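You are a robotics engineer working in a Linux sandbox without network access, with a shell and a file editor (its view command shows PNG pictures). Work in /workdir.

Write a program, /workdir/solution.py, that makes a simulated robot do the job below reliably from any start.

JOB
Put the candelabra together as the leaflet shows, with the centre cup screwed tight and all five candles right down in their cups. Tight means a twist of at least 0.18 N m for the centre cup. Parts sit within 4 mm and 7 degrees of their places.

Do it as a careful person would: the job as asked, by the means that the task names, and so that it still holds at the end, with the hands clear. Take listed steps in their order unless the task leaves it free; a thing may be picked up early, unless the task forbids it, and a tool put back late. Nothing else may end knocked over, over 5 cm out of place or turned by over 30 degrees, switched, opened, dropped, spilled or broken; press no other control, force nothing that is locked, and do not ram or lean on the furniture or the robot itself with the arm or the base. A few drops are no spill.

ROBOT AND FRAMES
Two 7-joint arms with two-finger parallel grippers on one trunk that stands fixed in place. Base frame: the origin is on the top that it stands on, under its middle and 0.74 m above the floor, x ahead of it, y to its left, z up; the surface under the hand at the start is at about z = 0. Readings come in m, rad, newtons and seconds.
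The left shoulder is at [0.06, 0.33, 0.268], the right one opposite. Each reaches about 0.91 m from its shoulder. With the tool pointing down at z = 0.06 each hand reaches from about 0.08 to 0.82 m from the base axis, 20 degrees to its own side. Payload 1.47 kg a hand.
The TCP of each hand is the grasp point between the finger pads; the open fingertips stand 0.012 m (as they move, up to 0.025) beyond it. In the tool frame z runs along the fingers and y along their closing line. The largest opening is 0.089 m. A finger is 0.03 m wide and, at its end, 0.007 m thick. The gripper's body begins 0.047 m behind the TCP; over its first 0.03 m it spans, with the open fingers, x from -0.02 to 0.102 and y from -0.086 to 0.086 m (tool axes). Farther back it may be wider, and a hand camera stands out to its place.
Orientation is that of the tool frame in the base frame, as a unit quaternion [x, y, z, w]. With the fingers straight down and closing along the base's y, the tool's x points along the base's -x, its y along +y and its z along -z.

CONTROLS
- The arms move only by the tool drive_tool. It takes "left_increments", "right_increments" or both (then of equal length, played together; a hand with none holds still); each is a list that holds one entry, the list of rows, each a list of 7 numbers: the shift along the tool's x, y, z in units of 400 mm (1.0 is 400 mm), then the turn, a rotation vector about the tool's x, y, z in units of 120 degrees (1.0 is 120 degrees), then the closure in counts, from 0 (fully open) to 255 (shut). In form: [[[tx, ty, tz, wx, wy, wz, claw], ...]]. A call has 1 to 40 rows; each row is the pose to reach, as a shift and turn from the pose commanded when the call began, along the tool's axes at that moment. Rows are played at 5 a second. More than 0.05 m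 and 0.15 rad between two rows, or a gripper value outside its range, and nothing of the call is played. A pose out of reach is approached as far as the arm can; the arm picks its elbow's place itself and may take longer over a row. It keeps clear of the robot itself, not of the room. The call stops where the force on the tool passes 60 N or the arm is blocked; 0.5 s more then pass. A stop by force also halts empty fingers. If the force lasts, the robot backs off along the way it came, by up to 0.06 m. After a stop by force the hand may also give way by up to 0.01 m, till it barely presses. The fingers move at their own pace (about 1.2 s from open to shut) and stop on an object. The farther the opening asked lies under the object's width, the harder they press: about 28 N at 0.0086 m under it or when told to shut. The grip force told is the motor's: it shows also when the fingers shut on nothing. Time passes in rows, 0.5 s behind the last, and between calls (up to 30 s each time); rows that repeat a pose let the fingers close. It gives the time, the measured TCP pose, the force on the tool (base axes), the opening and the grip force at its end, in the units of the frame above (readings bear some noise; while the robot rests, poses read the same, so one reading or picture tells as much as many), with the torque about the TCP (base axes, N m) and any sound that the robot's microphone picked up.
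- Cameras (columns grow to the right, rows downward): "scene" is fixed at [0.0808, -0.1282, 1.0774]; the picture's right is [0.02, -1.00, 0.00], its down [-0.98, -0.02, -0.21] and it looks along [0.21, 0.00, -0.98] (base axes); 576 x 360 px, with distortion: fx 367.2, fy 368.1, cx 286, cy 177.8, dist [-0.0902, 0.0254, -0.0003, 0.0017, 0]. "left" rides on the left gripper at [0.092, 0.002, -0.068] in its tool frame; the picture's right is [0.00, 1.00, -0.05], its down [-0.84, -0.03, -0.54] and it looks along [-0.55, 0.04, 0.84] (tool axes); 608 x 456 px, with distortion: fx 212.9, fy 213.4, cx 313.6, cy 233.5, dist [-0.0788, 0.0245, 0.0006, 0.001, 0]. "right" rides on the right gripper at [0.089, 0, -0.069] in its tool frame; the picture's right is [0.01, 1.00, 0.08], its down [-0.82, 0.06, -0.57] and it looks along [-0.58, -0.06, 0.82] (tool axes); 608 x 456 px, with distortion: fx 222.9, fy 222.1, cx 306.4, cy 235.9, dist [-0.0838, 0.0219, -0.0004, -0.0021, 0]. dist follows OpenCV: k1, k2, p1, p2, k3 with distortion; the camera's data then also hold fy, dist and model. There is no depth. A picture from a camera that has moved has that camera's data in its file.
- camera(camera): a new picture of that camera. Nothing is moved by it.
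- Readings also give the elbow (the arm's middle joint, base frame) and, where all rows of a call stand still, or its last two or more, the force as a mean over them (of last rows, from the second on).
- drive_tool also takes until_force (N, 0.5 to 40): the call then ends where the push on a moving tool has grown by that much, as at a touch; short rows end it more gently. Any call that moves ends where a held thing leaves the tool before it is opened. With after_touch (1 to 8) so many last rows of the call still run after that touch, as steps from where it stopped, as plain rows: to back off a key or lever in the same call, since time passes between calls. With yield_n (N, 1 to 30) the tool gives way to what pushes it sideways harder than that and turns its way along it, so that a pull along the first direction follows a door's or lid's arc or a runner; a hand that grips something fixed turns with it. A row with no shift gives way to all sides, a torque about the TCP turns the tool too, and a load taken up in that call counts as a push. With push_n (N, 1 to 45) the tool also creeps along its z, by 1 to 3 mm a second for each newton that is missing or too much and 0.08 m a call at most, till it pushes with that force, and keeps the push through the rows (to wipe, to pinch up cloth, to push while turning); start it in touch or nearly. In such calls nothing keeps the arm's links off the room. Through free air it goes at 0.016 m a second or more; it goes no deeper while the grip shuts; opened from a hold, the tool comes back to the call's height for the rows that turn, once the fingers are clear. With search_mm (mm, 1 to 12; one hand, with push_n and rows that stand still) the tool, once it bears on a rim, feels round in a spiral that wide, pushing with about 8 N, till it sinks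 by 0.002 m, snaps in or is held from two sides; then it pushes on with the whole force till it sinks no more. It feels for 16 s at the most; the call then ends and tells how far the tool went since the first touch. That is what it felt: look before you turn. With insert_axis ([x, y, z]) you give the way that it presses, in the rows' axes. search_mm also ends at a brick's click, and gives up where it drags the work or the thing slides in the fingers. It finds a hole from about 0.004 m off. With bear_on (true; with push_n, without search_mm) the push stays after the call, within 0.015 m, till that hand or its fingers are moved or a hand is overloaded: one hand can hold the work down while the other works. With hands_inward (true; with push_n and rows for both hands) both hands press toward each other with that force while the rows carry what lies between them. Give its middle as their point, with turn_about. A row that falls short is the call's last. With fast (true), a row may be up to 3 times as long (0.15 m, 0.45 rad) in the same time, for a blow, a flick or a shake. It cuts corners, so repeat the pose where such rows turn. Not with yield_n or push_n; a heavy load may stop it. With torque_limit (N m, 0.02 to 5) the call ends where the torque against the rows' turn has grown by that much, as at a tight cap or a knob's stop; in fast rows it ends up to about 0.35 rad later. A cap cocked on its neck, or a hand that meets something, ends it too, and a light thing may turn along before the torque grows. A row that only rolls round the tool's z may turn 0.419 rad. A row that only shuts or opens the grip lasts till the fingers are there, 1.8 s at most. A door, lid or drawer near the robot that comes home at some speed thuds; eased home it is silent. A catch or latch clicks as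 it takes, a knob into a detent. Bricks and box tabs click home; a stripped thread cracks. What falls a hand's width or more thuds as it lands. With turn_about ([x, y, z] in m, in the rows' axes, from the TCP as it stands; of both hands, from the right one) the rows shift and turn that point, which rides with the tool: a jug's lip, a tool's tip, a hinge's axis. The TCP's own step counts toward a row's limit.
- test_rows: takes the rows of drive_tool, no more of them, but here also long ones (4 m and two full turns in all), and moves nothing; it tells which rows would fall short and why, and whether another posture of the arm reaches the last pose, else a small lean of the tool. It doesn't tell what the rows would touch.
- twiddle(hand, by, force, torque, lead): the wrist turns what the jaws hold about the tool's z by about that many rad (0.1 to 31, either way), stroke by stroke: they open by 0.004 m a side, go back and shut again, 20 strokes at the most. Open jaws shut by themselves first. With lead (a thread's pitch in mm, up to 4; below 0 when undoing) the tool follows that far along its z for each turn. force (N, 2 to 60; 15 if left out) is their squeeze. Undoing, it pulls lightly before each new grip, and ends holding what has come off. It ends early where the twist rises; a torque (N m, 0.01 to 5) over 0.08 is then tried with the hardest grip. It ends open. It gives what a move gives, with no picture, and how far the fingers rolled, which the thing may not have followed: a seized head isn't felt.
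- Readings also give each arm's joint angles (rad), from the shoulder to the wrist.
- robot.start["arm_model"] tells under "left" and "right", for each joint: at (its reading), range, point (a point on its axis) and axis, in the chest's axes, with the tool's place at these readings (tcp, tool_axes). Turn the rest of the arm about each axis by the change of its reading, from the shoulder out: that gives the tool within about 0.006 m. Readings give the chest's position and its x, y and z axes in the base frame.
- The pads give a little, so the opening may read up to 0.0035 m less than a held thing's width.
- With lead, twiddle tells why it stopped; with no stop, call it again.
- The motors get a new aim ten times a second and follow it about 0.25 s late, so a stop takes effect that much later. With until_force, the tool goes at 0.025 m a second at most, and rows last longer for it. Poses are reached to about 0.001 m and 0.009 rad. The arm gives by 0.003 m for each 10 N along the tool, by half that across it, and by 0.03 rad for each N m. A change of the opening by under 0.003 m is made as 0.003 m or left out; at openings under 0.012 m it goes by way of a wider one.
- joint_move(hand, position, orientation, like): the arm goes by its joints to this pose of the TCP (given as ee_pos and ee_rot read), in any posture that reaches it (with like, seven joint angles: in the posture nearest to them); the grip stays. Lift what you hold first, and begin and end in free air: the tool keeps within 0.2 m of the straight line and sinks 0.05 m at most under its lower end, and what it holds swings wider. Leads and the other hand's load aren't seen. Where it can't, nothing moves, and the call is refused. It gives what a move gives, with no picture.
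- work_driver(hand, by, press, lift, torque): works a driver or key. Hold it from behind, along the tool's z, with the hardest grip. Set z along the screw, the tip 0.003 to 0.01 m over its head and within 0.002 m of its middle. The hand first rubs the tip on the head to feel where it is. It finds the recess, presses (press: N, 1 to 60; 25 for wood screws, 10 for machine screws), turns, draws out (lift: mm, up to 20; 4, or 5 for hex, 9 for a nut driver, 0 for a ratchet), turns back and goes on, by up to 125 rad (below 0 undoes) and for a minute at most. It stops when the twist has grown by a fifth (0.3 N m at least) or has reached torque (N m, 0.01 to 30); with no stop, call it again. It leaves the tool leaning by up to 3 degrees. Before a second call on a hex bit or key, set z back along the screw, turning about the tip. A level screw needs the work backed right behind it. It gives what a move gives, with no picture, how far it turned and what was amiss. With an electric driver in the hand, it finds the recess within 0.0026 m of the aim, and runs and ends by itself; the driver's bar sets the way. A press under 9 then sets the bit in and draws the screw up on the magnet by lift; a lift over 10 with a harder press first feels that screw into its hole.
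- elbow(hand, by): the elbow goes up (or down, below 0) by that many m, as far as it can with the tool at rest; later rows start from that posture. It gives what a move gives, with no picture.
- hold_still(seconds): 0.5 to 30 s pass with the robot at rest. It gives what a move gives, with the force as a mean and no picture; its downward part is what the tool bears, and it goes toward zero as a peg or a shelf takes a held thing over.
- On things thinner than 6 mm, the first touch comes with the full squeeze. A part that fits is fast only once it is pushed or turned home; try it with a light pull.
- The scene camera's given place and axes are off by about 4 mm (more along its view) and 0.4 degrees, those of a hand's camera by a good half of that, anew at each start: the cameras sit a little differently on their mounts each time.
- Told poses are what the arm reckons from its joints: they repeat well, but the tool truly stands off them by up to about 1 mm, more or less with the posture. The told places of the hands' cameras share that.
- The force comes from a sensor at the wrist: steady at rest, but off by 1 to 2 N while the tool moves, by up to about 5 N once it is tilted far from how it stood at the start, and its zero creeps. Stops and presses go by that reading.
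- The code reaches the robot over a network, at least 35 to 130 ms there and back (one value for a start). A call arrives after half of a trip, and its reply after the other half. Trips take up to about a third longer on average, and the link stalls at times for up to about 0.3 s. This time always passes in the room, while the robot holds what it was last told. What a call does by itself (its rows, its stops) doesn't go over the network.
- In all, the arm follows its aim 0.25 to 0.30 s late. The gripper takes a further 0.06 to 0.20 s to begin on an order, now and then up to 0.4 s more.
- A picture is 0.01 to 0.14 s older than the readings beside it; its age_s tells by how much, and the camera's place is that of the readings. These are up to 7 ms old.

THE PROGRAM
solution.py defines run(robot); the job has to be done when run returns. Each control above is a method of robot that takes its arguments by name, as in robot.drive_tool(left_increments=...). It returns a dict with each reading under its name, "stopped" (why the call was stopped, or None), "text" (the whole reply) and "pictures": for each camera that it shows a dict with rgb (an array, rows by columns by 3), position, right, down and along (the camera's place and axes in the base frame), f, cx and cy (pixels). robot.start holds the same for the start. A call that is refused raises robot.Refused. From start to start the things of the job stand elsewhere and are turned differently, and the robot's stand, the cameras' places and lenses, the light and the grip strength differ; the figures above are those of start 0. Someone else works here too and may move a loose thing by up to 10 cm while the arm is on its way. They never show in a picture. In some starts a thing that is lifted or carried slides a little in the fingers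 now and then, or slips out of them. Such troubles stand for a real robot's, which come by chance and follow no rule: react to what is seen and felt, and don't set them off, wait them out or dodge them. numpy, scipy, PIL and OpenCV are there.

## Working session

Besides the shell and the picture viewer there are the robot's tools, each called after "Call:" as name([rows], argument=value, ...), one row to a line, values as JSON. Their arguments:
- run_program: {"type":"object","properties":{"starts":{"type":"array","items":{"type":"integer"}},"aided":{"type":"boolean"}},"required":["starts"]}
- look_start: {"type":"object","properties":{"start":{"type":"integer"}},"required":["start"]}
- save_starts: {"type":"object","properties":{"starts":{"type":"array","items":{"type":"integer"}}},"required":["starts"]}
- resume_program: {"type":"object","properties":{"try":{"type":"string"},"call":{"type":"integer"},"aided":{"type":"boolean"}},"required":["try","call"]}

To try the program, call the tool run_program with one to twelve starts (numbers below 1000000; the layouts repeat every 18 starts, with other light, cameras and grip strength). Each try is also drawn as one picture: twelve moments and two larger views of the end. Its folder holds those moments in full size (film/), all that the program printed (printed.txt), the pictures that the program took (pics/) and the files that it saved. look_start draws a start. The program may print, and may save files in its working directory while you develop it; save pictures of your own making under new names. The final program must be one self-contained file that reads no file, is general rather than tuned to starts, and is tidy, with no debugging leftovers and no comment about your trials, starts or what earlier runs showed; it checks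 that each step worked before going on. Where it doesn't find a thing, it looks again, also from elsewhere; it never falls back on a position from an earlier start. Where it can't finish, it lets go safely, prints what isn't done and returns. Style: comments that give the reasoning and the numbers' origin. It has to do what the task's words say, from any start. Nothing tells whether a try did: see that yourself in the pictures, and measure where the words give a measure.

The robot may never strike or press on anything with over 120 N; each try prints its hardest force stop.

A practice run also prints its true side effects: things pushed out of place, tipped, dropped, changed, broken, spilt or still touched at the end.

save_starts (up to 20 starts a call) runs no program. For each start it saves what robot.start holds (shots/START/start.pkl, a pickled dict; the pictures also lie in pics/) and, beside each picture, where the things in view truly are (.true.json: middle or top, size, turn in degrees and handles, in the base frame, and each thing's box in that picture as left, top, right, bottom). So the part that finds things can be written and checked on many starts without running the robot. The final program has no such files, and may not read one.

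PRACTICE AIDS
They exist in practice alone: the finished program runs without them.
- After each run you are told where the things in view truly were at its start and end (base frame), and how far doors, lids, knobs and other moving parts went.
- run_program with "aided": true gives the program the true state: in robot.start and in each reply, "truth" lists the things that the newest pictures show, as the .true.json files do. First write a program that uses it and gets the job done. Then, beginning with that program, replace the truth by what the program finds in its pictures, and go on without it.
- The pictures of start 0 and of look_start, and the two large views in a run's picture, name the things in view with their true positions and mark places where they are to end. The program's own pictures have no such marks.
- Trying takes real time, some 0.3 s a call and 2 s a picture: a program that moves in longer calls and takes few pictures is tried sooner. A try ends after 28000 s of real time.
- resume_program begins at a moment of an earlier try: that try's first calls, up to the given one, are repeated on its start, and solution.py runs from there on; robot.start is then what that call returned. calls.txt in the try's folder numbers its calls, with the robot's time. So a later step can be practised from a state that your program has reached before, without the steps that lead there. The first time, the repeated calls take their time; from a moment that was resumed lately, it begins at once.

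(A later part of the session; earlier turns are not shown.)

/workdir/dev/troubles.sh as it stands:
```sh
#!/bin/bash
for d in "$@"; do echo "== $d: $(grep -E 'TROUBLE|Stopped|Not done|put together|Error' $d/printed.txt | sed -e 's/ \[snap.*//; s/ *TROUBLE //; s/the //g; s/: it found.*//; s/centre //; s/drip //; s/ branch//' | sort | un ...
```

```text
start 1029: the program ran to its end; ended at 2009 s after 808 calls; force stops 0; side effects: none; picture: runs/053_start1029/film.png
truly, at the start (base frame, m): long branch middle [0.458, -0.06, 0.02], turned -103.0 degrees; spacer bead middle [0.384, -0.415, 0.01], turned -106.0 degrees; short branch middle [0.513, -0.501, 0.02], turned -3.0 degrees; drip pan middle [0.176, -0.284, 0.004], turned 102.0 degrees; drip pan middle [0.227, -0.104, 0.004], turned -137.0 degrees; drip pan middle [0.368, 0.081, 0.004], turned -125.0 degrees; red candle middle [0.23, -0.471, 0.053], turned 113.0 degrees; red candle middle [0.212, -0.528, 0.053], turned 134.0 degrees; red candle middle [0.193, -0.585, 0.053], turned 4.0 degrees; red candle middle [0.278, -0.518, 0.053], turned 59.0 degrees; red candle middle [0.26, -0.575, 0.053], turned 133.0 degrees; centre cup middle [0.268, -0.398, 0.022], turned -101.0 degrees; leaflet middle [0.608, -0.018, 0.131], turned -96.0 degrees; candelabra foot middle [0.334, -0.261, 0.08], turned -151.0 degrees; candle holder block middle [0.24, -0.537, 0.011], turned -108.0 degrees
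truly, at the end (base frame, m): long branch middle [0.328, -0.259, 0.115], turned -162.0 degrees; spacer bead middle [0.328, -0.259, 0.121], turned -176.0 degrees; short branch middle [0.329, -0.259, 0.153], turned -71.0 degrees; drip pan middle [0.219, -0.294, 0.117], turned 74.0 degrees; drip pan middle [0.356, -0.339, 0.155], turned 79.0 degrees; drip pan middle [0.438, -0.222, 0.117], turned -140.0 degrees; drip pan middle [0.302, -0.178, 0.155], turned 73.0 degrees; red candle middle [0.219, -0.295, 0.166], turned -131.0 degrees; red candle middle [0.356, -0.34, 0.204], turned 55.0 degrees; red candle middle [0.328, -0.259, 0.224], turned 72.0 degrees; red candle middle [0.432, -0.214, 0.18], turned -159.0 degrees; red candle middle [0.303, -0.178, 0.204], turned -161.0 degrees; centre cup middle [0.328, -0.259, 0.171], turned 133.0 degrees; candle holder block middle [0.24, -0.537, 0.011], turned -108.0 degrees
                                                                                                                                                                                                                                                                                                                                                                                                                                                                                                                                                                                                                                                                                                                                                                                                                                                                                                                                                                                                                                                                                                                                                                                                                                                                                                                                                                                                                                                                                                                          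                                                                                                                                                                                                                                                                                                                                                                                                                                                                                                                                                                                                                                                                                                                                                                                                                                                                                                                                                                                                                                             
cpu 445 calls 805 views 163

start 1030: the program ran to its end; ended at 1303 s after 557 calls; force stops 0; side effects: none; picture: runs/053_start1030/film.png
truly, at the start (base frame, m): long branch middle [0.546, 0.1, 0.02], turned 59.0 degrees; spacer bead middle [0.562, -0.118, 0.01], turned 119.0 degrees; short branch middle [0.322, -0.117, 0.02], turned -133.0 degrees; drip pan middle [0.519, 0.22, 0.005], turned 72.0 degrees; drip pan middle [0.279, 0.221, 0.005], turned -86.0 degrees; drip pan middle [0.667, 0.272, 0.005], turned -52.0 degrees; drip pan middle [0.548, 0.396, 0.005], turned -3.0 degrees; red candle middle [0.227, 0.103, 0.053], turned 32.0 degrees; red candle middle [0.242, 0.038, 0.053], turned -19.0 degrees; red candle middle [0.196, 0.0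, 0.053], turned 37.0 degrees; centre cup middle [0.29, 0.125, 0.022], turned -122.0 degrees; candelabra foot middle [0.437, 0.132, 0.08], turned -97.0 degrees; candle holder block middle [0.2, 0.042, 0.011], turned -141.0 degrees; wax taper tin middle [0.326, -0.322, 0.065], turned -156.0 degrees
truly, at the end (base frame, m): long branch middle [0.437, 0.134, 0.115], turned -99.0 degrees; spacer bead middle [0.438, 0.134, 0.121], turned -69.0 degrees; short branch middle [0.437, 0.134, 0.153], turned -9.0 degrees; drip pan middle [0.455, 0.248, 0.118], turned 108.0 degrees; drip pan middle [0.421, 0.02, 0.118], turned 4.0 degrees; drip pan middle [0.521, 0.121, 0.156], turned 29.0 degrees; drip pan middle [0.354, 0.146, 0.156], turned -57.0 degrees; red candle middle [0.454, 0.248, 0.166], turned -110.0 degrees; red candle middle [0.521, 0.121, 0.204], turned -164.0 degrees; red candle middle [0.437, 0.134, 0.224], turned -21.0 degrees; red candle middle [0.42, 0.021, 0.166], turned -28.0 degrees; red candle middle [0.354, 0.146, 0.205], turned 95.0 degrees; centre cup middle [0.437, 0.134, 0.171], turned 144.0 degrees; wax taper tin middle [0.326, -0.322, 0.065], turned -156.0 degrees; silver polish tin middle [0.184, -0.47, 0.05], turned -101.0 degrees
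                                                                                                                                                                                                                                                                                                                                                                                                                                                                                                                                                                                                                                                                                                                                                                                                                                                                                                                                                                                                                                                                                                                                                                                                                                                                                                                                                                                                                                                                                                                                                                                                                                                                                                                                                                                                                                                                                                                                                                                                                                                                                                                                                                                                                                                                                                                                                                                                                                                                                                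                                                                       
cpu 353 calls 557 views 131

start 1031: the program ran to its end; ended at 1494 s after 614 calls; force stops 0; side effects: none; picture: runs/053_start1031/film.png
truly, at the start (base frame, m): long branch middle [0.599, 0.157, 0.015], turned 44.0 degrees; spacer bead middle [0.385, 0.225, 0.005], turned 91.0 degrees; short branch middle [0.403, -0.141, 0.015], turned 67.0 degrees; drip pan middle [0.204, 0.233, -0.001], turned -156.0 degrees; drip pan middle [0.433, 0.049, -0.001], turned 130.0 degrees; drip pan middle [0.474, 0.256, -0.001], turned -135.0 degrees; drip pan middle [0.455, 0.165, -0.001], turned 88.0 degrees; red candle middle [0.198, -0.054, 0.048], turned -37.0 degrees; red candle middle [0.161, -0.101, 0.048], turned -159.0 degrees; red candle middle [0.123, -0.148, 0.048], turned -179.0 degrees; red candle middle [0.226, -0.115, 0.048], turned 140.0 degrees; red candle middle [0.189, -0.162, 0.048], turned 6.0 degrees; centre cup middle [0.319, -0.063, 0.017], turned -112.0 degrees; candelabra foot middle [0.325, 0.072, 0.074], turned -91.0 degrees; candle holder block middle [0.184, -0.12, 0.006], turned -128.0 degrees; leaflet middle [0.725, 0.056, 0.126], turned -135.0 degrees
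truly, at the end (base frame, m): long branch middle [0.296, 0.092, 0.11], turned -113.0 degrees; spacer bead middle [0.296, 0.093, 0.116], turned 1.0 degrees; short branch middle [0.296, 0.092, 0.148], turned 157.0 degrees; drip pan middle [0.218, 0.126, 0.15], turned 137.0 degrees; drip pan middle [0.34, 0.199, 0.112], turned 120.0 degrees; drip pan middle [0.374, 0.059, 0.15], turned 157.0 degrees; drip pan middle [0.252, -0.014, 0.112], turned -72.0 degrees; red candle middle [0.34, 0.198, 0.161], turned 56.0 degrees; red candle middle [0.218, 0.126, 0.199], turned 65.0 degrees; red candle middle [0.297, 0.094, 0.219], turned -179.0 degrees; red candle middle [0.252, -0.014, 0.161], turned -40.0 degrees; red candle middle [0.375, 0.059, 0.199], turned 50.0 degrees; centre cup middle [0.296, 0.092, 0.166], turned -80.0 degrees; wax taper tin middle [0.261, -0.414, 0.06], turned -110.0 degrees; silver polish tin middle [0.241, -0.525, 0.045], turned -162.0 degrees
                                                                                                                                                                                                                                                                                                                                                                                                                                                                                                                                                                                                                                                                                                                                                                                                                                                                                                                                                                                                                                                                                                                                                                                                                                                                                                                                                                                                                                                                          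                                                                                                                                                                                                                                                                                                                                                                                                                                                                                                                                                                                                                                                                                                                                                                                                                                                                                                                                                                                                                                                                                             
cpu 303 calls 613 views 130

start 1032: the program ran to its end; ended at 1323 s after 556 calls; force stops 0; side effects: none; picture: runs/053_start1032/film.png
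truly, at the start (base frame, m): long branch middle [0.67, 0.14, 0.012], turned -133.0 degrees; spacer bead middle [0.558, 0.243, 0.002], turned -90.0 degrees; short branch middle [0.363, -0.254, 0.012], turned 103.0 degrees; drip pan middle [0.405, 0.291, -0.003], turned 85.0 degrees; drip pan middle [0.539, 0.384, -0.003], turned -92.0 degrees; drip pan middle [0.263, 0.199, -0.003], turned 70.0 degrees; drip pan middle [0.468, -0.119, -0.003], turned -167.0 degrees; red candle middle [0.198, 0.014, 0.045], turned -59.0 degrees; red candle middle [0.148, -0.018, 0.045], turned -50.0 degrees; red candle middle [0.097, -0.051, 0.045], turned 149.0 degrees; red candle middle [0.206, -0.052, 0.045], turned 152.0 degrees; red candle middle [0.155, -0.085, 0.045], turned 36.0 degrees; centre cup middle [0.218, 0.086, 0.008], turned 158.0 degrees; candelabra foot middle [0.393, 0.087, 0.072], turned -105.0 degrees; candle holder block middle [0.164, -0.043, 0.003], turned -147.0 degrees; wax taper tin middle [0.332, -0.41, 0.057], turned -104.0 degrees
truly, at the end (base frame, m): long branch middle [0.401, 0.086, 0.107], turned -111.0 degrees; spacer bead middle [0.401, 0.085, 0.113], turned -179.0 degrees; short branch middle [0.401, 0.086, 0.145], turned 159.0 degrees; drip pan middle [0.442, 0.193, 0.11], turned 132.0 degrees; drip pan middle [0.322, 0.116, 0.148], turned -136.0 degrees; drip pan middle [0.36, -0.022, 0.11], turned 162.0 degrees; drip pan middle [0.48, 0.056, 0.148], turned 82.0 degrees; red candle middle [0.36, -0.022, 0.158], turned -57.0 degrees; red candle middle [0.48, 0.056, 0.196], turned 41.0 degrees; red candle middle [0.401, 0.087, 0.216], turned 178.0 degrees; red candle middle [0.441, 0.193, 0.159], turned 133.0 degrees; red candle middle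 [0.322, 0.116, 0.196], turned -8.0 degrees; centre cup middle [0.401, 0.086, 0.163], turned -56.0 degrees; wax taper tin middle [0.332, -0.41, 0.057], turned -104.0 degrees; silver polish tin middle [0.209, -0.455, 0.042], turned 171.0 degrees
                                                                                                                                                                                                                                                                                                                                                                                                                                                                                                                                                                                                                                                                                                                                                                                                                                                                                                                                                                                                                                                                                                                                                                                                                                                                                                                                                                                                                                                                                                                                                                                                                                                                                                                                                                                                                                                                                                                                                                                                                                                                                                                                                                                                                                           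                                                                                                                                                                                                                                                                                                                            
cpu 347 calls 556 views 131

start 1033: the program ran to its end; ended at 1353 s after 582 calls; force stops 0; side effects: none; picture: runs/053_start1033/film.png
truly, at the start (base frame, m): long branch middle [0.473, 0.219, 0.016], turned -132.0 degrees; spacer bead middle [0.538, 0.377, 0.006], turned 32.0 degrees; short branch middle [0.258, -0.051, 0.016], turned 71.0 degrees; drip pan middle [0.453, 0.031, 0.0], turned 152.0 degrees; drip pan middle [0.255, 0.501, 0.0], turned 136.0 degrees; drip pan middle [0.447, 0.338, 0.0], turned -128.0 degrees; drip pan middle [0.365, 0.281, 0.0], turned -56.0 degrees; red candle middle [0.102, 0.203, 0.049], turned -133.0 degrees; red candle middle [0.069, 0.153, 0.049], turned -131.0 degrees; red candle middle [0.037, 0.102, 0.049], turned 179.0 degrees; red candle middle [0.136, 0.145, 0.049], turned -178.0 degrees; red candle middle [0.104, 0.095, 0.049], turned 79.0 degrees; centre cup middle [0.243, 0.265, 0.018], turned -94.0 degrees; candelabra foot middle [0.298, 0.182, 0.076], turned -162.0 degrees; leaflet middle [0.702, 0.256, 0.128], turned -128.0 degrees; candle holder block middle [0.095, 0.136, 0.007], turned -123.0 degrees
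truly, at the end (base frame, m): long branch middle [0.296, 0.183, 0.111], turned -75.0 degrees; spacer bead middle [0.296, 0.183, 0.117], turned -86.0 degrees; short branch middle [0.296, 0.182, 0.149], turned -165.0 degrees; drip pan middle [0.214, 0.161, 0.151], turned 10.0 degrees; drip pan middle [0.378, 0.204, 0.151], turned -142.0 degrees; drip pan middle [0.327, 0.072, 0.113], turned 180.0 degrees; drip pan middle [0.266, 0.294, 0.113], turned 112.0 degrees; red candle middle [0.327, 0.072, 0.162], turned -95.0 degrees; red candle middle [0.379, 0.205, 0.2], turned 85.0 degrees; red candle middle [0.296, 0.183, 0.22], turned 151.0 degrees; red candle middle [0.265, 0.294, 0.162], turned 81.0 degrees; red candle middle [0.215, 0.16, 0.2], turned -18.0 degrees; centre cup middle [0.297, 0.183, 0.167], turned 149.0 degrees
                                                                                                                                                                                                                                                                                                                                                                                                                                                                                                                                                                                                                                                                                                                                                                                                                                                                                                                                                                                                                                                                                                                                                                                                                                                                                                                                                                                                                                                                                                                                                                                                                      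                                                                                                                                                                                                                                                                                                                                                                                                                                                                                                                                                                                                                                                                                                                                                                                                                                                                                                                                                 
cpu 320 calls 582 views 105

start 1034: the program ran to its end; ended at 1226 s after 528 calls; force stops 0; side effects: none; picture: runs/053_start1034/film.png
truly, at the start (base frame, m): long branch middle [0.477, 0.19, 0.016], turned -95.0 degrees; spacer bead middle [0.077, -0.06, 0.006], turned 62.0 degrees; short branch middle [0.571, -0.275, 0.016], turned 130.0 degrees; drip pan middle [0.188, -0.052, 0.001], turned 19.0 degrees; drip pan middle [0.358, -0.038, 0.001], turned -116.0 degrees; drip pan middle [0.607, -0.137, 0.001], turned -104.0 degrees; drip pan middle [0.358, 0.117, 0.001], turned -112.0 degrees; red candle middle [0.253, -0.29, 0.049], turned 27.0 degrees; red candle middle [0.226, -0.344, 0.049], turned 67.0 degrees; red candle middle [0.199, -0.398, 0.049], turned -75.0 degrees; red candle middle [0.293, -0.344, 0.049], turned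 -72.0 degrees; red candle middle [0.266, -0.398, 0.049], turned -26.0 degrees; centre cup middle [0.433, -0.279, 0.012], turned 59.0 degrees; candelabra foot middle [0.387, -0.156, 0.076], turned -135.0 degrees; candle holder block middle [0.253, -0.357, 0.007], turned -117.0 degrees; wax taper tin middle [0.703, -0.519, 0.061], turned -53.0 degrees
truly, at the end (base frame, m): long branch middle [0.387, -0.156, 0.111], turned -137.0 degrees; spacer bead middle [0.387, -0.156, 0.117], turned 149.0 degrees; short branch middle [0.388, -0.156, 0.149], turned 133.0 degrees; drip pan middle [0.446, -0.219, 0.152], turned 155.0 degrees; drip pan middle [0.303, -0.236, 0.114], turned 62.0 degrees; drip pan middle [0.471, -0.077, 0.114], turned 28.0 degrees; drip pan middle [0.33, -0.094, 0.152], turned 20.0 degrees; red candle middle [0.302, -0.235, 0.163], turned 0.0 degrees; red candle middle [0.446, -0.219, 0.2], turned -159.0 degrees; red candle middle [0.387, -0.156, 0.22], turned 33.0 degrees; red candle middle [0.471, -0.078, 0.162], turned 17.0 degrees; red candle middle [0.33, -0.095, 0.2], turned -118.0 degrees; centre cup middle [0.387, -0.156, 0.167], turned 147.0 degrees; candle holder block middle [0.253, -0.357, 0.007], turned -117.0 degrees
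                                                                                                                                                                                                                                                                                                                                                                                                                                                                                                                                                                                                                                                                                                                                                                                                                                                                                                                                                                                                                                                                                                                                                                                                                                                                                                                                                                                                                                                                                                                                                                                                                                                                                                                                                                                                                                                                                                                                                                                                                                                                                                                                                                                                                                                                                                                                                                                                                                                                                                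                                                                       
cpu 296 calls 526 views 107

start 1038: the program ran to its end; ended at 1133 s after 487 calls; force stops 0; side effects: none; picture: runs/053_start1038/film.png
truly, at the start (base frame, m): long branch middle [0.626, 0.25, 0.018], turned -146.0 degrees; spacer bead middle [0.521, 0.395, 0.008], turned 9.0 degrees; short branch middle [0.415, -0.139, 0.018], turned -76.0 degrees; drip pan middle [0.245, 0.12, 0.002], turned 137.0 degrees; drip pan middle [0.482, 0.513, 0.002], turned -172.0 degrees; drip pan middle [0.589, 0.46, 0.002], turned 114.0 degrees; drip pan middle [0.396, 0.289, 0.002], turned 19.0 degrees; red candle middle [0.276, 0.016, 0.051], turned -144.0 degrees; red candle middle [0.233, -0.025, 0.051], turned 92.0 degrees; red candle middle [0.189, -0.066, 0.051], turned -163.0 degrees; red candle middle [0.296, -0.048, 0.051], turned -42.0 degrees; red candle middle [0.252, -0.089, 0.051], turned 98.0 degrees; centre cup middle [0.43, 0.011, 0.02], turned -134.0 degrees; candle holder block middle [0.253, -0.047, 0.009], turned -137.0 degrees; candelabra foot middle [0.406, 0.147, 0.077], turned -70.0 degrees; wax taper tin middle [0.454, -0.362, 0.063], turned -82.0 degrees
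truly, at the end (base frame, m): long branch middle [0.405, 0.147, 0.113], turned -161.0 degrees; spacer bead middle [0.404, 0.147, 0.118], turned 118.0 degrees; short branch middle [0.405, 0.147, 0.15], turned -72.0 degrees; drip pan middle [0.514, 0.184, 0.115], turned -91.0 degrees; drip pan middle [0.378, 0.227, 0.153], turned 71.0 degrees; drip pan middle [0.432, 0.066, 0.153], turned -48.0 degrees; drip pan middle [0.296, 0.111, 0.115], turned -7.0 degrees; red candle middle [0.295, 0.11, 0.164], turned 146.0 degrees; red candle middle [0.432, 0.066, 0.202], turned 64.0 degrees; red candle middle [0.405, 0.147, 0.222], turned 127.0 degrees; red candle middle [0.513, 0.184, 0.164], turned 92.0 degrees; red candle middle [0.378, 0.227, 0.202], turned -110.0 degrees; centre cup middle [0.405, 0.147, 0.168], turned 105.0 degrees; silver polish tin middle [0.363, -0.502, 0.048], turned -156.0 degrees; wax taper tin middle [0.454, -0.362, 0.063], turned -82.0 degrees
                                                                                                                                                                                                                                                                                                                                                                                                                                                                                                                                                                                                                                                                                                                                                                                                                                                                                                                                                                                                                                                                                                                                                                                                                                                                                                                                                                                                                                                                        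                                                                                                                                                                                                                                                                                                                                                                                                                                                                                                                                                                                                                                                                                                                                                                                                                                                                                                                                                                                                                                                                                               
cpu 283 calls 487 views 113
```

```bash
cd /workdir && dev/troubles.sh runs/053_start* 2>&1 | cut -c1-200 | head -120
```

```text
== runs/053_start1024: 1 The candelabra is put together.;1 left hand was held up;1 pan is not between fingers as it should be; | centre carry,drip carry,candle carry,candle carry,candle carry,
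== runs/053_start1025: 1 The candelabra is put together.; | centre carry,centre carry,
== runs/053_start1026: 1 The candelabra is put together.;2 neither hand gets at long;1 short is not where it was; | centre carry,long carry,candle carry,candle carry,candle carry,
== runs/053_start1027: 1 The candelabra is put together.;1 bead slipped out of right hand;2 pan slipped out of left hand;1 pan slipped out of right hand; | centre carry,centre carry,drip carry,drip ca
== runs/053_start1028: 1 The candelabra is put together.;1 right arm refused a move; | centre carry,bead carry,short carry,candle carry,
== runs/053_start1029: 1 The candelabra is put together.;1 bead slipped out of left hand;1 candle does not sit in its place;3 left arm refused a move;2 neither hand gets at long;1 no free way for left
== runs/053_start1030: 1 The candelabra is put together.;1 long is not where it was;1 long slipped out of left hand;1 short slipped out of left hand; | long drag,centre carry,
== runs/053_start1031: 1 The candelabra is put together.;1 candle does not sit in its place;1 right arm refused a move;1 stand is not where it was; | centre carry,drip carry,
== runs/053_start1032: 1 The candelabra is put together.;2 neither hand gets at long; | centre carry,centre carry,long drag,candle carry,
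== runs/053_start1033: 1 The candelabra is put together.; | centre carry,candle carry,candle carry,bead carry,drip carry,candle carry,candle carry,
== runs/053_start1034: 1 The candelabra is put together.;2 left arm refused a move;3 no free way for left hand; | centre carry,bead carry,candle carry,candle carry,
== runs/053_start1038: 1 The candelabra is put together.; | centre carry,drip carry,
```

View /workdir/runs/053_start1029/film.png

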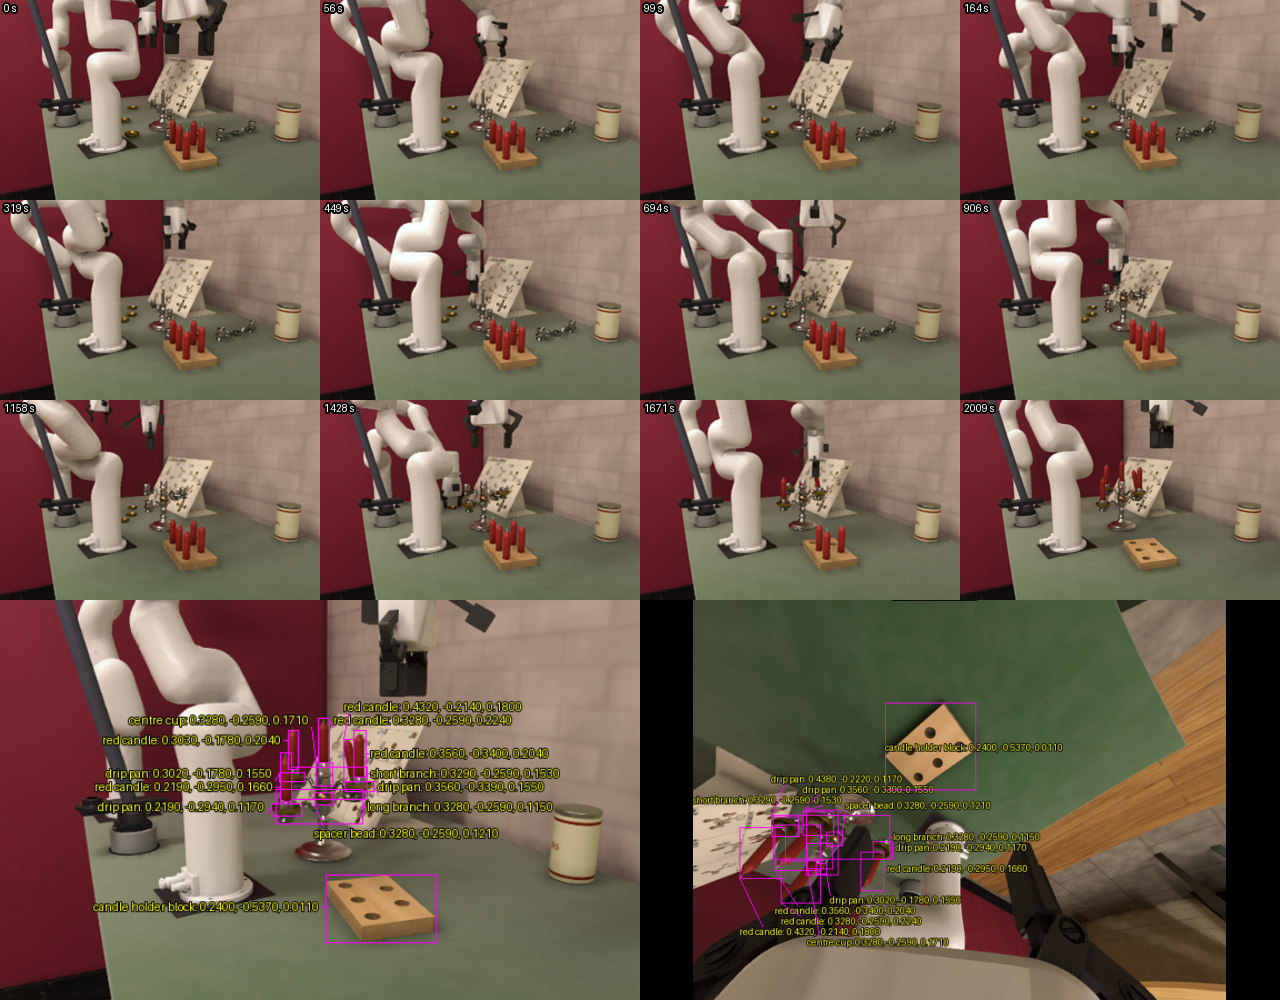

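```bash
cd /workdir && grep -n "" runs/053_start1029/printed.txt | wc -l; ls runs/053_start1029; cat dev/log.py | cut -c1-220
```

```text
1001
calls.txt
film
film.png
log.pkl
pics
printed.txt
solution.py


# ======================= development logging (not part of the final program) =======================
import pickle as _pk, time as _time
np.set_printoptions(suppress=True, precision=2, linewidth=220)
_LOG = {'views': [], 'calls': 0}
def _save():
    _pk.dump(_LOG, open('log.pkl', 'wb'))
_look = Arm.look
def _look2(self):
    r = self.robot.camera(camera=self.name); p = r['pictures'][self.name]; _LOG['calls'] += 1
    v = View(p, self.mount, self.pose, self.opening); v.index = len(_LOG['views']); v.truth = r.get('truth')
    job = _LOG_JOB[0] if _LOG_JOB else None
    _LOG['views'].append(dict(cam=self.name, pic={k: x for k, x in p.items() if k != 'rgb'}, tool=self.pose, opening=self.opening, mount=self.mount.error.copy(),
        truth=r.get('truth'), call=_LOG['calls'], level=job.table.level if job else 0, things=[(t.shape.name, t.pose.copy(), t is self.held) for t in job.things] if job else []))
    print(f'  [{_LOG["calls"]}] look {v.index} {self.name}')
    return v
_LOG_JOB = []
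Arm.look = _look2
def lean_and_yaw(pose):
    axis = np.cross(-Z, pose[:3, 2])
    lean = unit(axis) * np.arctan2(norm(axis), -pose[2, 2])
    return lean, heading((turn(-lean) @ pose @ DOWN)[:3, 0])
_note = Arm.note
def _note2(self, reading, aim=None):
    _LOG['calls'] += 1
    r = _note(self, reading, aim)
    import sys
    names = []; f = sys._getframe(1)
    while f and len(names) < 3:
        if not f.f_code.co_name.startswith('_') and f.f_code.co_name not in ('drive', 'swing', 'order', 'run', '<module>'): names.append(f.f_code.co_name)
        f = f.f_back
    lean, yaw = lean_and_yaw(self.pose)
    extra = {k: v for k, v in reading.items() if not k.startswith(('left', 'right', 'chest', 'head', 'stopped in')) and k not in ('text', 'pictures', 'truth', 'time', 'stopped')}
    print(f'    [{_LOG["calls"]}]', '<'.join(names), self.name[0], (place(self.pose) * 1000).round(1), 'e', ((place(self.pose) - place(self.aim)) * 1000).round(1), 'yaw %.1f lean %.1f' % (yaw / DEG, norm(lean) / DEG), 'F
          'q', self.read('joint angles').round(1), 't', reading['time'], ('STOP ' + r[:70]) if r else '', extra or '')
    return r
Arm.note = _note2
_reaches = Arm.reaches
def _reaches2(self, poses):
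    r = _reaches(self, poses); _LOG['calls'] += 1
    if not r or norm(place(poses[3]) - place(poses[0])) > 0: print(f'    [{_LOG["calls"]}] REACHES', r, place(poses[3]) - place(poses[0]))
    return r
Arm.reaches = _reaches2
import io as _io, zlib as _zlib
class _P(_pk.Pickler):
    def persistent_id(self, o):
        if isinstance(o, Shape): return ('shape', o.name)
        if isinstance(o, type) and globals().get(o.__name__) is o and o.__module__ == Shape.__module__: return ('class', o.__name__)
        if isinstance(o, View): return ('none',)
        if _LOG_JOB and o is _LOG_JOB[0].robot: return ('robot',)
def _snap(tag, extra=None):
    if not _LOG_JOB: return
    f = _io.BytesIO(); _P(f).dump((_LOG_JOB[0], extra)); S = _LOG.setdefault('snaps', [])
    S.append((tag, _LOG['calls'], _zlib.compress(f.getvalue(), 1))); return len(S) - 1
_tinit = Trouble.__init__
def _tinit2(self, *a):
    import sys
    loc = {k: v for k, v in sys._getframe(1).f_locals.items() if isinstance(v, (Arm, Thing, Seat)) or isinstance(v, np.ndarray) and v.size <= 16}
    print('  TROUBLE', *a, '[snap %s]' % _snap(a[0] if a else '', loc)); _tinit(self, *a)
Trouble.__init__ = _tinit2
_pinit = Planner.__init__
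def _pinit2(self, robot):
    _pinit(self, robot); _LOG_JOB[:] = [self]; _LOG['start'] = {k: v for k, v in robot.start.items() if k != 'pictures'}
Planner.__init__ = _pinit2
_NAMES = {'bead': 'spacer bead', 'candle': 'red candle', 'foot': 'candelabra foot'}
def _err(t):
    for e in _LOG['views'][::-1][:12]:
        c = [x for x in e['truth'] or [] if x['name'] == _NAMES.get(t.shape.name, t.shape.name)]
        if c:
            x = min(c, key=lambda x: norm(t.middle - x['centre']))
            if norm(t.middle - x['centre']) > 0.03 and len(c) < KIT.get(t.shape, 1): continue
            s = 'err %s' % ((t.middle - x['centre']) * 1000).round(1)
            if t.shape in (LONG, SHORT, FOOT): s += ' yaw %.1f' % (wrap(heading(t.pose[:3, 0]) - x['yaw'] * DEG, np.pi / 2) / DEG)
            return s + ' tilt %.1f/%d' % (np.arccos(min(1, t.pose[2, 2])) / DEG, x['tilt'])
    return 'at %s tilt %.1f yaw %.1f' % ((t.middle * 1000).round(1), np.arccos(min(1, t.pose[2, 2])) / DEG, heading(t.pose[:3, 0]) / DEG)
def _wrap(owner, name, after, before=None):
    f = owner[name] if isinstance(owner, dict) else getattr(owner, name)
    def g(*a, **k):
        b = before(*a, **k) if before else None
        t = _time.process_time(); r = f(*a, **k)
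        s = after(r, b, *a, **k)
        if s: print('*', name, s, '(%.1fs)' % (_time.process_time() - t))
        return r
    g.__code__ = g.__code__.replace(co_name='_g')
    owner.__setitem__(name, g) if isinstance(owner, dict) else setattr(owner, name, g)
import sys as _sys
_wrap(globals(), 'track', lambda r, b, g, *a, **k: None if _sys._getframe(2).f_code.co_name in ('identify', 'prop_up', 'has_strayed') else '%s %.2f %s' % (g[0].shape.name, r, _err(g[0])))
_wrap(globals(), 'candidates', lambda r, b, s, *a: '%s %s' % (s.name, [round(float(x[0]), 2) for x in r[:KIT.get(s, 1) + 3]]))
_wrap(Job, 'identify', lambda r, b, j, t: '%s %.2f %s' % (t.shape.name, r, _err(t)))
_wrap(Job, 'find', lambda r, b, *a, **k: '; '.join(t.shape.name + ' ' + _err(t) for t in r))
_wrap(Job, 'has_strayed', lambda r, b, j, t, v: r and t.shape.name + ' ' + _err(t))
_wrap(Job, 'calibrate', lambda r, b, j: ' '.join('%s %s %s' % (arm.name, place(arm.mount.error) * 1000, rotvec(arm.mount.error) / DEG) for arm in j.arms) + ' level %.1f foot %s' % (j.table.level * 1000, _err(j.foot)))
_wrap(Job, 'nudge', lambda r, b, j, t: '%s from %s to %s' % (t.shape.name, b, t.middle), lambda j, t: t.middle)
_wrap(Job, 'rehearse', lambda r, b, j: str([round(float(x[0]), 2) for x in r]) + " reach " + str([round(float(x[1]), 2) for x in r]))
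_wrap(Job, 'plan', lambda r, b, j, seat, *a, **k: r.arm and '#%s %s %s slant %.0f cost %.2f from %s/%.0f to %s/%.0f %s' % ([s.part for s in j.seats].index(seat.part), seat.part.shape.name, r.arm.name, np.arctan2(r.grasp.
_wrap(Job, 'gauge', lambda r, b, j, seat, views: '%s rise %s agree %.2f %s' % (seat.part.shape.name, r and round(r * 1000, 1), agreement([seat.part], views, others=j.things)[0], _err(seat.part)))
_wrap(Job, 'sight_held', lambda r, b, j, arm, v: '%s agree %.2f moved %s %s %s' % (arm.held.shape.name, agreement([Thing(arm.held.shape, v[-1].tool @ arm.grip)], v[-1:])[0], ((carry(arm.grip, arm.held.shape.middle) - car
_wrap(Job, 'lower', lambda r, b, j, arm, seat, home: '%s %s calls %d off(tool) %s' % (arm.held.shape.name, r, _LOG['calls'] - b, (place(inv(home) @ arm.pose) * 1000).round(1)), lambda *a: _LOG['calls'])
_wrap(Job, 'sight_post', lambda r, b, j, v: _err(j.foot))
for _n in ('advance', 'set_aside', 'tighten', 'recover'): _wrap(Job, _n, lambda *a: None, lambda j, seat, n=_n: print('* ====', n, seat.part.shape.name, 'after call', _LOG['calls'], '[snap %s]' % _snap(n, seat)))
_run = run
def run(robot):
    t = _time.process_time()
    try: _run(robot)
    finally:
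        _save(); print(' ' * 3000); print('cpu', round(_time.process_time() - t), 'calls', _LOG['calls'], 'views', len(_LOG['views']))
```

```bash
cd /workdir && cat dev/ctx.sh dev/span.sh dev/show.sh; dev/ctx.sh 053_start1029 "does not sit" 45 60 | cut -c1-220
```

```text
#!/bin/bash
# ctx.sh RUN PATTERN BEFORE AFTER [max]
grep -E -m ${5:-1} -B$3 -A$4 "$2" /workdir/runs/$1/printed.txt | sed -e 's/ q \[[^]]*\]//' -e 's/ M \[[^]]*\]//' -e 's/ e \[[^]]*\]//' -e 's/STOP stopped in row/STOP/' -e 's/  */ /g' | cut -c1-${W:-150}
#!/bin/bash
# span.sh RUN FROMCALL TOCALL
sed -n "/^ *\[$2\]/,/^ *\[$3\]/p" /workdir/runs/$1/printed.txt | sed -e 's/ M \[[^]]*\]//' -e 's/ e \[[^]]*\]//' -e 's/STOP stopped in row/STOP/' -e 's/ t [0-9.]* / /' -e 's/  */ /g' | cut -c1-${W:-170}
#!/bin/bash
grep -n -E '^\*|TROUBLE|Not done|Stopped|put together|Error|error' /workdir/runs/$1/printed.txt | cut -c1-${2:-170}
 [645] travel<take<pick r [ 323.9 -517. 135.7] yaw -180.0 lean 40.9 F [ 2.8 1.1 -0.2] op 41.6 t 1598.5 
 [646] look 136 right
* track candle 0.82 err [-1.1 0.2 0.6] tilt 0.0/0 (0.0s)
 [647] feel<take<pick r [ 282.9 -517.7 90.2] yaw -179.9 lean 40.9 F [ 2.7 0.9 -0.3] op 41.6 t 1602.6 
 [648] open_to<take<pick r [ 282.8 -517.9 90.2] yaw -179.9 lean 40.9 F [ 2.9 0.7 -0.2] op 20.8 t 1604.3 
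 [650] move<pick<relocate r [ 283.3 -518.1 150.5] yaw -180.0 lean 40.9 F [ 3.1 0.5 -0.7] op 20.8 t 1606.3 
 [651] travel<park<make_room l [305.9 331.3 509. ] yaw 88.4 lean 0.2 F [ 0.2 -0.9 -0.8] op 41.6 t 1608.2 
 [652] travel<park<make_room l [289.7 330. 619.9] yaw 88.2 lean 0.2 F [ 0. -0.9 -0.8] op 41.6 t 1609.9 
 [653] travel<set_down<relocate r [ 283.6 -518.3 290.3] yaw -180.0 lean 40.9 F [ 3. 0.4 -0.6] op 20.8 t 1611.5 
 [654] travel<set_down<relocate r [ 421.6 -330.2 284.5] yaw -113.5 lean 38.2 F [ 2.5 0.9 -0.5] op 20.8 t 1613.4 
 [655] travel<set_down<relocate r [375.4 -36. 289.9] yaw -45.0 lean 40.8 F [ 2.5 0. -0.5] op 20.8 t 1615.3 
 [656] travel<set_down<relocate r [375.7 -36.6 126.5] yaw -44.9 lean 40.8 F [ 2.6 0. -0.3] op 20.8 t 1616.5 
 [657] look 137 right
* sight_held candle agree 0.94 moved [-0.4 -0.4 0.8] [-0.1 -1.1 -0. ] err [ 1.4 -1.4 0.6] tilt 1.1/0 (0.1s)
 [658] move<set_down<relocate r [375.6 -35.9 107.1] yaw -44.8 lean 39.9 F [ 2.4 0. -0.4] op 20.8 t 1617.9 
 [659] feel<set_down<relocate r [375.8 -35.4 86.2] yaw -44.8 lean 39.9 F [2.4 0.1 0.4] op 20.8 t 1622.0 STOP 16 (right hand): the force on the tool ch
 [660] open_to<let_go<set_down r [375.8 -35.4 86.2] yaw -44.8 lean 39.9 F [2.5 0.1 0.2] op 41.6 t 1623.5 
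 [661] move<let_go<set_down r [344.3 -3.9 140.1] yaw -44.8 lean 39.9 F [ 2.4 0. -0.3] op 41.6 t 1625.2 
* ==== advance candle after call 661 [snap 36]
* plan #9 candle right slant -0 cost 0.04 from [ 0.38 -0.04 -0. ]/0 to [ 0.44 -0.21 0.12]/0 fit (2.5s)
 [662] open_to<take<pick r [344.5 -3.9 140. ] yaw -44.8 lean 39.9 F [ 2.3 0. -0.4] op 41.6 t 1628.7 
 [663] travel<take<pick r [344.2 -4. 170.6] yaw -44.7 lean 39.7 F [2.6 0.1 0.5] op 41.6 t 1629.8 
 [664] travel<take<pick r [380.2 -40.3 170.3] yaw -45.2 lean 0.0 F [ 2.7 0.4 -0.4] op 41.6 t 1631.6 
 [665] travel<take<pick r [380. -40.5 142.5] yaw -45.2 lean 0.1 F [ 2.5 0.4 -0.2] op 41.6 t 1632.5 
 [666] look 138 right
* track candle 0.85 err [-0.5 0.2 0.6] tilt 0.0/0 (0.0s)
 [667] feel<take<pick r [377.3 -38.4 82.2] yaw -45.2 lean 0.1 F [ 2.1 0.4 -0.1] op 41.6 t 1636.6 
 [668] open_to<take<pick r [377.3 -38.4 82.3] yaw -45.2 lean 0.1 F [2.4 0.7 0.1] op 20.8 t 1638.3 
 [670] move<pick<advance r [377.3 -37.8 142.7] yaw -45.2 lean 0.1 F [ 2.6 0.6 -0.8] op 20.8 t 1640.5 
 [671] travel<sight_seat<insert r [ 420.7 -236.5 265. ] yaw -40.9 lean 0.1 F [ 2.4 0.7 -0.6] op 20.3 t 1642.2 
 [672] look 139 right
 [673] travel<sight_seat<insert r [ 460.2 -190.7 265.2] yaw -40.9 lean 0.3 F [ 2.4 0.6 -0.5] op 20.3 t 1643.5 
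 [674] look 140 right
* sight_held candle agree 0.66 moved [ 0.7 -0.1 1.6] [-0. 0.3 0. ] err [-1.4 0.9 9.9] tilt 0.3/2 (0.1s)
* track foot 0.63 err [-0. -0.4 0.1] yaw 0.5 tilt 0.0/0 (0.4s)
 [675] travel<insert<advance r [ 439.9 -212.2 240.8] yaw -40.2 lean 0.6 F [ 2.5 0.8 -0.4] op 20.3 t 1646.0 
 [676] feel<lower<insert r [ 439.7 -211.9 229.6] yaw -40.3 lean 0.5 F [2.2 0.5 0.1] op 20.3 t 1648.8 STOP 11 (right hand): the force on the tool chang
 [677] press<lower<insert r [ 440.4 -211.1 229.4] yaw -40.5 lean 0.7 F [2. 2. 7.5] op 20.3 t 1654.3 
 [678] press<lower<insert r [ 436.9 -209.3 223.2] yaw -43.4 lean 1.7 F [3.6 0.2 7. ] op 20.3 t 1671.2 {'the right tool went since the first touch': [-
 [679] press<lower<insert r [ 436.1 -208.9 222.9] yaw -43.3 lean 1.6 F [4.7 1.7 0.9] op 20.3 t 1673.5 
* lower candle False calls 4 off(tool) [ 4.3 0.1 -22.1] (0.1s)
 [680] move<tug<insert r [ 434.5 -209. 224.5] yaw -43.3 lean 1.9 F [ 4. 1.4 -3.8] op 20.3 t 1674.6 
 [681] move<tug<insert r [ 435.6 -208.5 223.2] yaw -43.3 lean 1.9 F [3.3 2. 1.7] op 20.3 t 1675.7 
 [682] open_to<let_go<advance r [ 434.9 -209.7 221.9] yaw -43.3 lean 1.9 F [ 2.5 0.7 -0.2] op 40.3 t 1677.2 
 [683] move<let_go<advance r [ 436. -207.4 291.8] yaw -43.3 lean 1.8 F [ 2.9 0.9 -0.2] op 40.3 t 1678.9 
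 TROUBLE the candle does not sit in its place [snap 37]
* ==== recover candle after call 683 [snap 38]
 [684] travel<look_at<<genexpr> r [ 394. -261. 332.4] yaw 179.9 lean 0.1 F [ 2.8 0.7 -0.1] op 40.3 t 1682.5 
 [685] open_to<look_at<<genexpr> r [ 393.9 -260.7 331.5] yaw 180.0 lean 0.2 F [ 2.6 0.7 -0.3] op 88.9 t 1684.5 
 [686] look 141 right
 [687] travel<look_at<<genexpr> r [ 285.2 -240. 331.6] yaw -29.9 lean 0.2 F [2.7 1. 0. ] op 88.9 t 1688.8 
 [688] look 142 right
* track foot 0.64 err [-0. -0.9 0.1] yaw 10.6 tilt 0.0/0 (0.4s)
 [689] travel<look_at<<genexpr> r [ 439.4 -218.4 332.8] yaw -179.8 lean 0.0 F [ 2.5 0.5 -0.3] op 88.9 t 1693.7 
 [690] look 143 right
 [691] travel<look_at<<genexpr> r [ 446.1 -229.9 332.7] yaw -59.9 lean 0.1 F [ 2.4 0.8 -0.1] op 88.9 t 1697.4 
 [692] look 144 right
 [693] travel<look_at<<genexpr> r [ 449.5 -224.7 333.1] yaw 180.0 lean 0.1 F [2.5 0.8 0. ] op 88.9 t 1701.1 
 [694] travel<look_at<<genexpr> r [ 453.2 -218.7 332.9] yaw 59.8 lean 0.1 F [2.5 0.4 0. ] op 88.9 t 1704.3 
 [695] look 145 right
* track foot 0.63 err [-0. -0.7 0.1] yaw 10.6 tilt 0.0/0 (0.6s)
* gauge candle rise -1.6 agree 0.48 err [ 1.2 -1.9 -14.2] tilt 10.3/13 (1.5s)
* ==== advance candle after call 695 [snap 39]
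* ==== advance candle after call 695 [snap 40]
* plan #10 candle right slant -32 cost 1.77 from [ 0.21 -0.53 0. ]/0 to [ 0.38 -0.04 -0. ]/0 carry (6.4s)
 [696] open_to<take<pick r [ 453.1 -218.7 332.9] yaw 59.8 lean 0.2 F [2.5 0.3 0.2] op 41.1 t 1714.1 
 [697] travel<take<pick r [ 399.3 -450.9 226.7] yaw 86.6 lean 15.9 F [ 2.5 0.9 -0.1] op 41.1 t 1717.2 
 [698] travel<take<pick r [ 225.6 -560.3 141.2] yaw 112.7 lean 32.0 F [2.5 0.8 0. ] op 41.1 t 1719.3 
 [699] look 146 right
* track candle 0.79 err [-0.5 0.3 0.6] tilt 0.0/0 (0.1s)
 [700] feel<take<pick r [ 212.7 -530.4 90.6] yaw 112.6 lean 31.8 F [ 2.8 0.4 -0.1] op 41.1 t 1723.5 
 [701] open_to<take<pick r [ 212.7 -530.3 90.5] yaw 112.6 lean 32.0 F [2.6 0.5 0.3] op 20.8 t 1725.2 
 [703] move<pick<relocate r [ 213.2 -530.2 151.2] yaw 112.6 lean 32.0 F [ 2.6 0.8 -0.4] op 20.8 t 1727.5 
 [704] travel<set_down<relocate r [ 213.5 -529.5 350.2] yaw 112.7 lean 32.0 F [ 2.6 0.8 -0.3] op 20.8 t 1729.6 
 [705] travel<set_down<relocate r [ 335.7 -457.4 336.2] yaw 177.7 lean 25.0 F [ 2.8 1. -0.6] op 20.8 t 1732.0 
 [706] travel<set_down<relocate r [ 422.6 -283.7 336.7] yaw -114.8 lean 25.1 F [ 2.6 0.6 -0.1] op 20.8 t 1734.5 
 [707] travel<set_down<relocate r [377.7 -37.1 350. ] yaw -45.0 lean 31.8 F [ 2.6 0.1 -0.2] op 20.8 t 1736.1 
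 [708] travel<set_down<relocate r [378.2 -38.1 126.3] yaw -44.9 lean 31.9 F [ 2.9 0.5 -0.1] op 20.8 t 1737.6 
 [709] look 147 right
* sight_held candle agree 0.95 moved [-1.7 -0.6 2.9] [-0.4 0. 0. ] err [ 1.8 -2.6 0.9] tilt 0.3/0 (0.1s)
 [710] move<set_down<relocate r [376. -35.1 107.2] yaw -44.9 lean 32.0 F [ 2.5 0.4 -0.1] op 20.8 t 1739.0 
 [711] feel<set_down<relocate r [376.5 -35.4 87.8] yaw -44.9 lean 31.9 F [2.6 0.4 0.1] op 20.8 t 1743.0 STOP 16 (right hand): the force on the tool ch
 [712] open_to<let_go<set_down r [376.5 -35.4 87.7] yaw -44.9 lean 31.9 F [2.7 0.4 0.2] op 41.6 t 1744.7 
 [713] move<let_go<set_down r [350.2 -9.3 147.4] yaw -44.9 lean 31.9 F [2.8 0.5 0.1] op 41.6 t 1746.4 
* ==== advance candle after call 713 [snap 41]
* plan #10 candle right slant -0 cost 0.35 from [ 0.38 -0.04 -0. ]/0 to [ 0.36 -0.34 0.15]/0 fit (3.0s)
 [714] open_to<take<pick r [350.1 -9.3 147.3] yaw -44.9 lean 31.9 F [2.8 0.6 0.2] op 41.6 t 1750.5 
 [715] travel<take<pick r [379.8 -39.9 142.2] yaw -22.7 lean 0.2 F [2.6 0.7 0.4] op 41.6 t 1752.7 
 [716] look 148 right
* track candle 0.83 err [-0.4 -0.6 0.6] tilt 0.0/0 (0.0s)
 [717] feel<take<pick r [378. -37.7 82.5] yaw -22.7 lean 0.2 F [2.6 0.7 0. ] op 41.6 t 1756.7 
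 [718] open_to<take<pick r [377.9 -37.8 82.3] yaw -22.7 lean 0.2 F [2.3 0.8 0.1] op 20.8 t 1758.4 
 [720] move<pick<advance r [377.3 -37.4 142.2] yaw -22.7 lean 0.2 F [ 2.5 0.9 -0.3] op 20.8 t 1760.6 
 [721] travel<sight_seat<insert r [377.4 -37.7 350.7] yaw -22.7 lean 0.3 F [ 3. 0.8 -0.1] op 20.8 t 1762.5 
 [722] travel<sight_seat<insert r [ 415.9 -208.8 355.1] yaw -171.5 lean 0.1 F [3. 1.2 0.1] op 20.8 t 1765.8 
 [723] travel<sight_seat<insert r [ 379.6 -359.2 349.6] yaw 39.6 lean 0.1 F [ 2.8 1.3 -0.4] op 20.8 t 1769.2 
 [724] travel<sight_seat<insert r [ 380.1 -359.1 302.3] yaw 39.6 lean 0.1 F [ 2.6 1. -0.3] op 20.8 t 1770.2 
 [725] look 149 right
 [726] travel<sight_seat<insert r [ 342. -312.5 302.3] yaw 39.6 lean 0.1 F [2.9 1.2 0. ] op 20.8 t 1771.5 
 [727] look 150 right
* sight_held candle agree 0.80 moved [-1.6 -0.3 1.5] [-0.2 -0.3 0. ] err [ 1. 0.1 -0.8] tilt 0.5/0 (0.1s)
* track foot 0.61 err [ 0.3 -0.8 0.1] yaw 10.6 tilt 0.0/0 (0.4s)
 [728] travel<insert<advance r [ 359.8 -337.1 278.3] yaw 39.4 lean 0.2 F [ 3. 0.9 -0.3] op 20.8 t 1774.0 
 [729] feel<lower<insert r [ 361.1 -336.4 254.2] yaw 39.4 lean 0.3 F [3.6 1.3 0.9] op 20.8 t 1778.5 STOP 20 (right hand): the force on the tool change
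 [730] press<lower<insert r [ 360.5 -337.1 248.6] yaw 39.8 lean 0.6 F [2.4 2. 7. ] op 20.8 t 1784.0 
 [731] press<lower<insert r [ 361. -337. 243.7] yaw 39.7 lean 0.4 F [1.4 1.3 7.3] op 20.8 t 1789.5 
```

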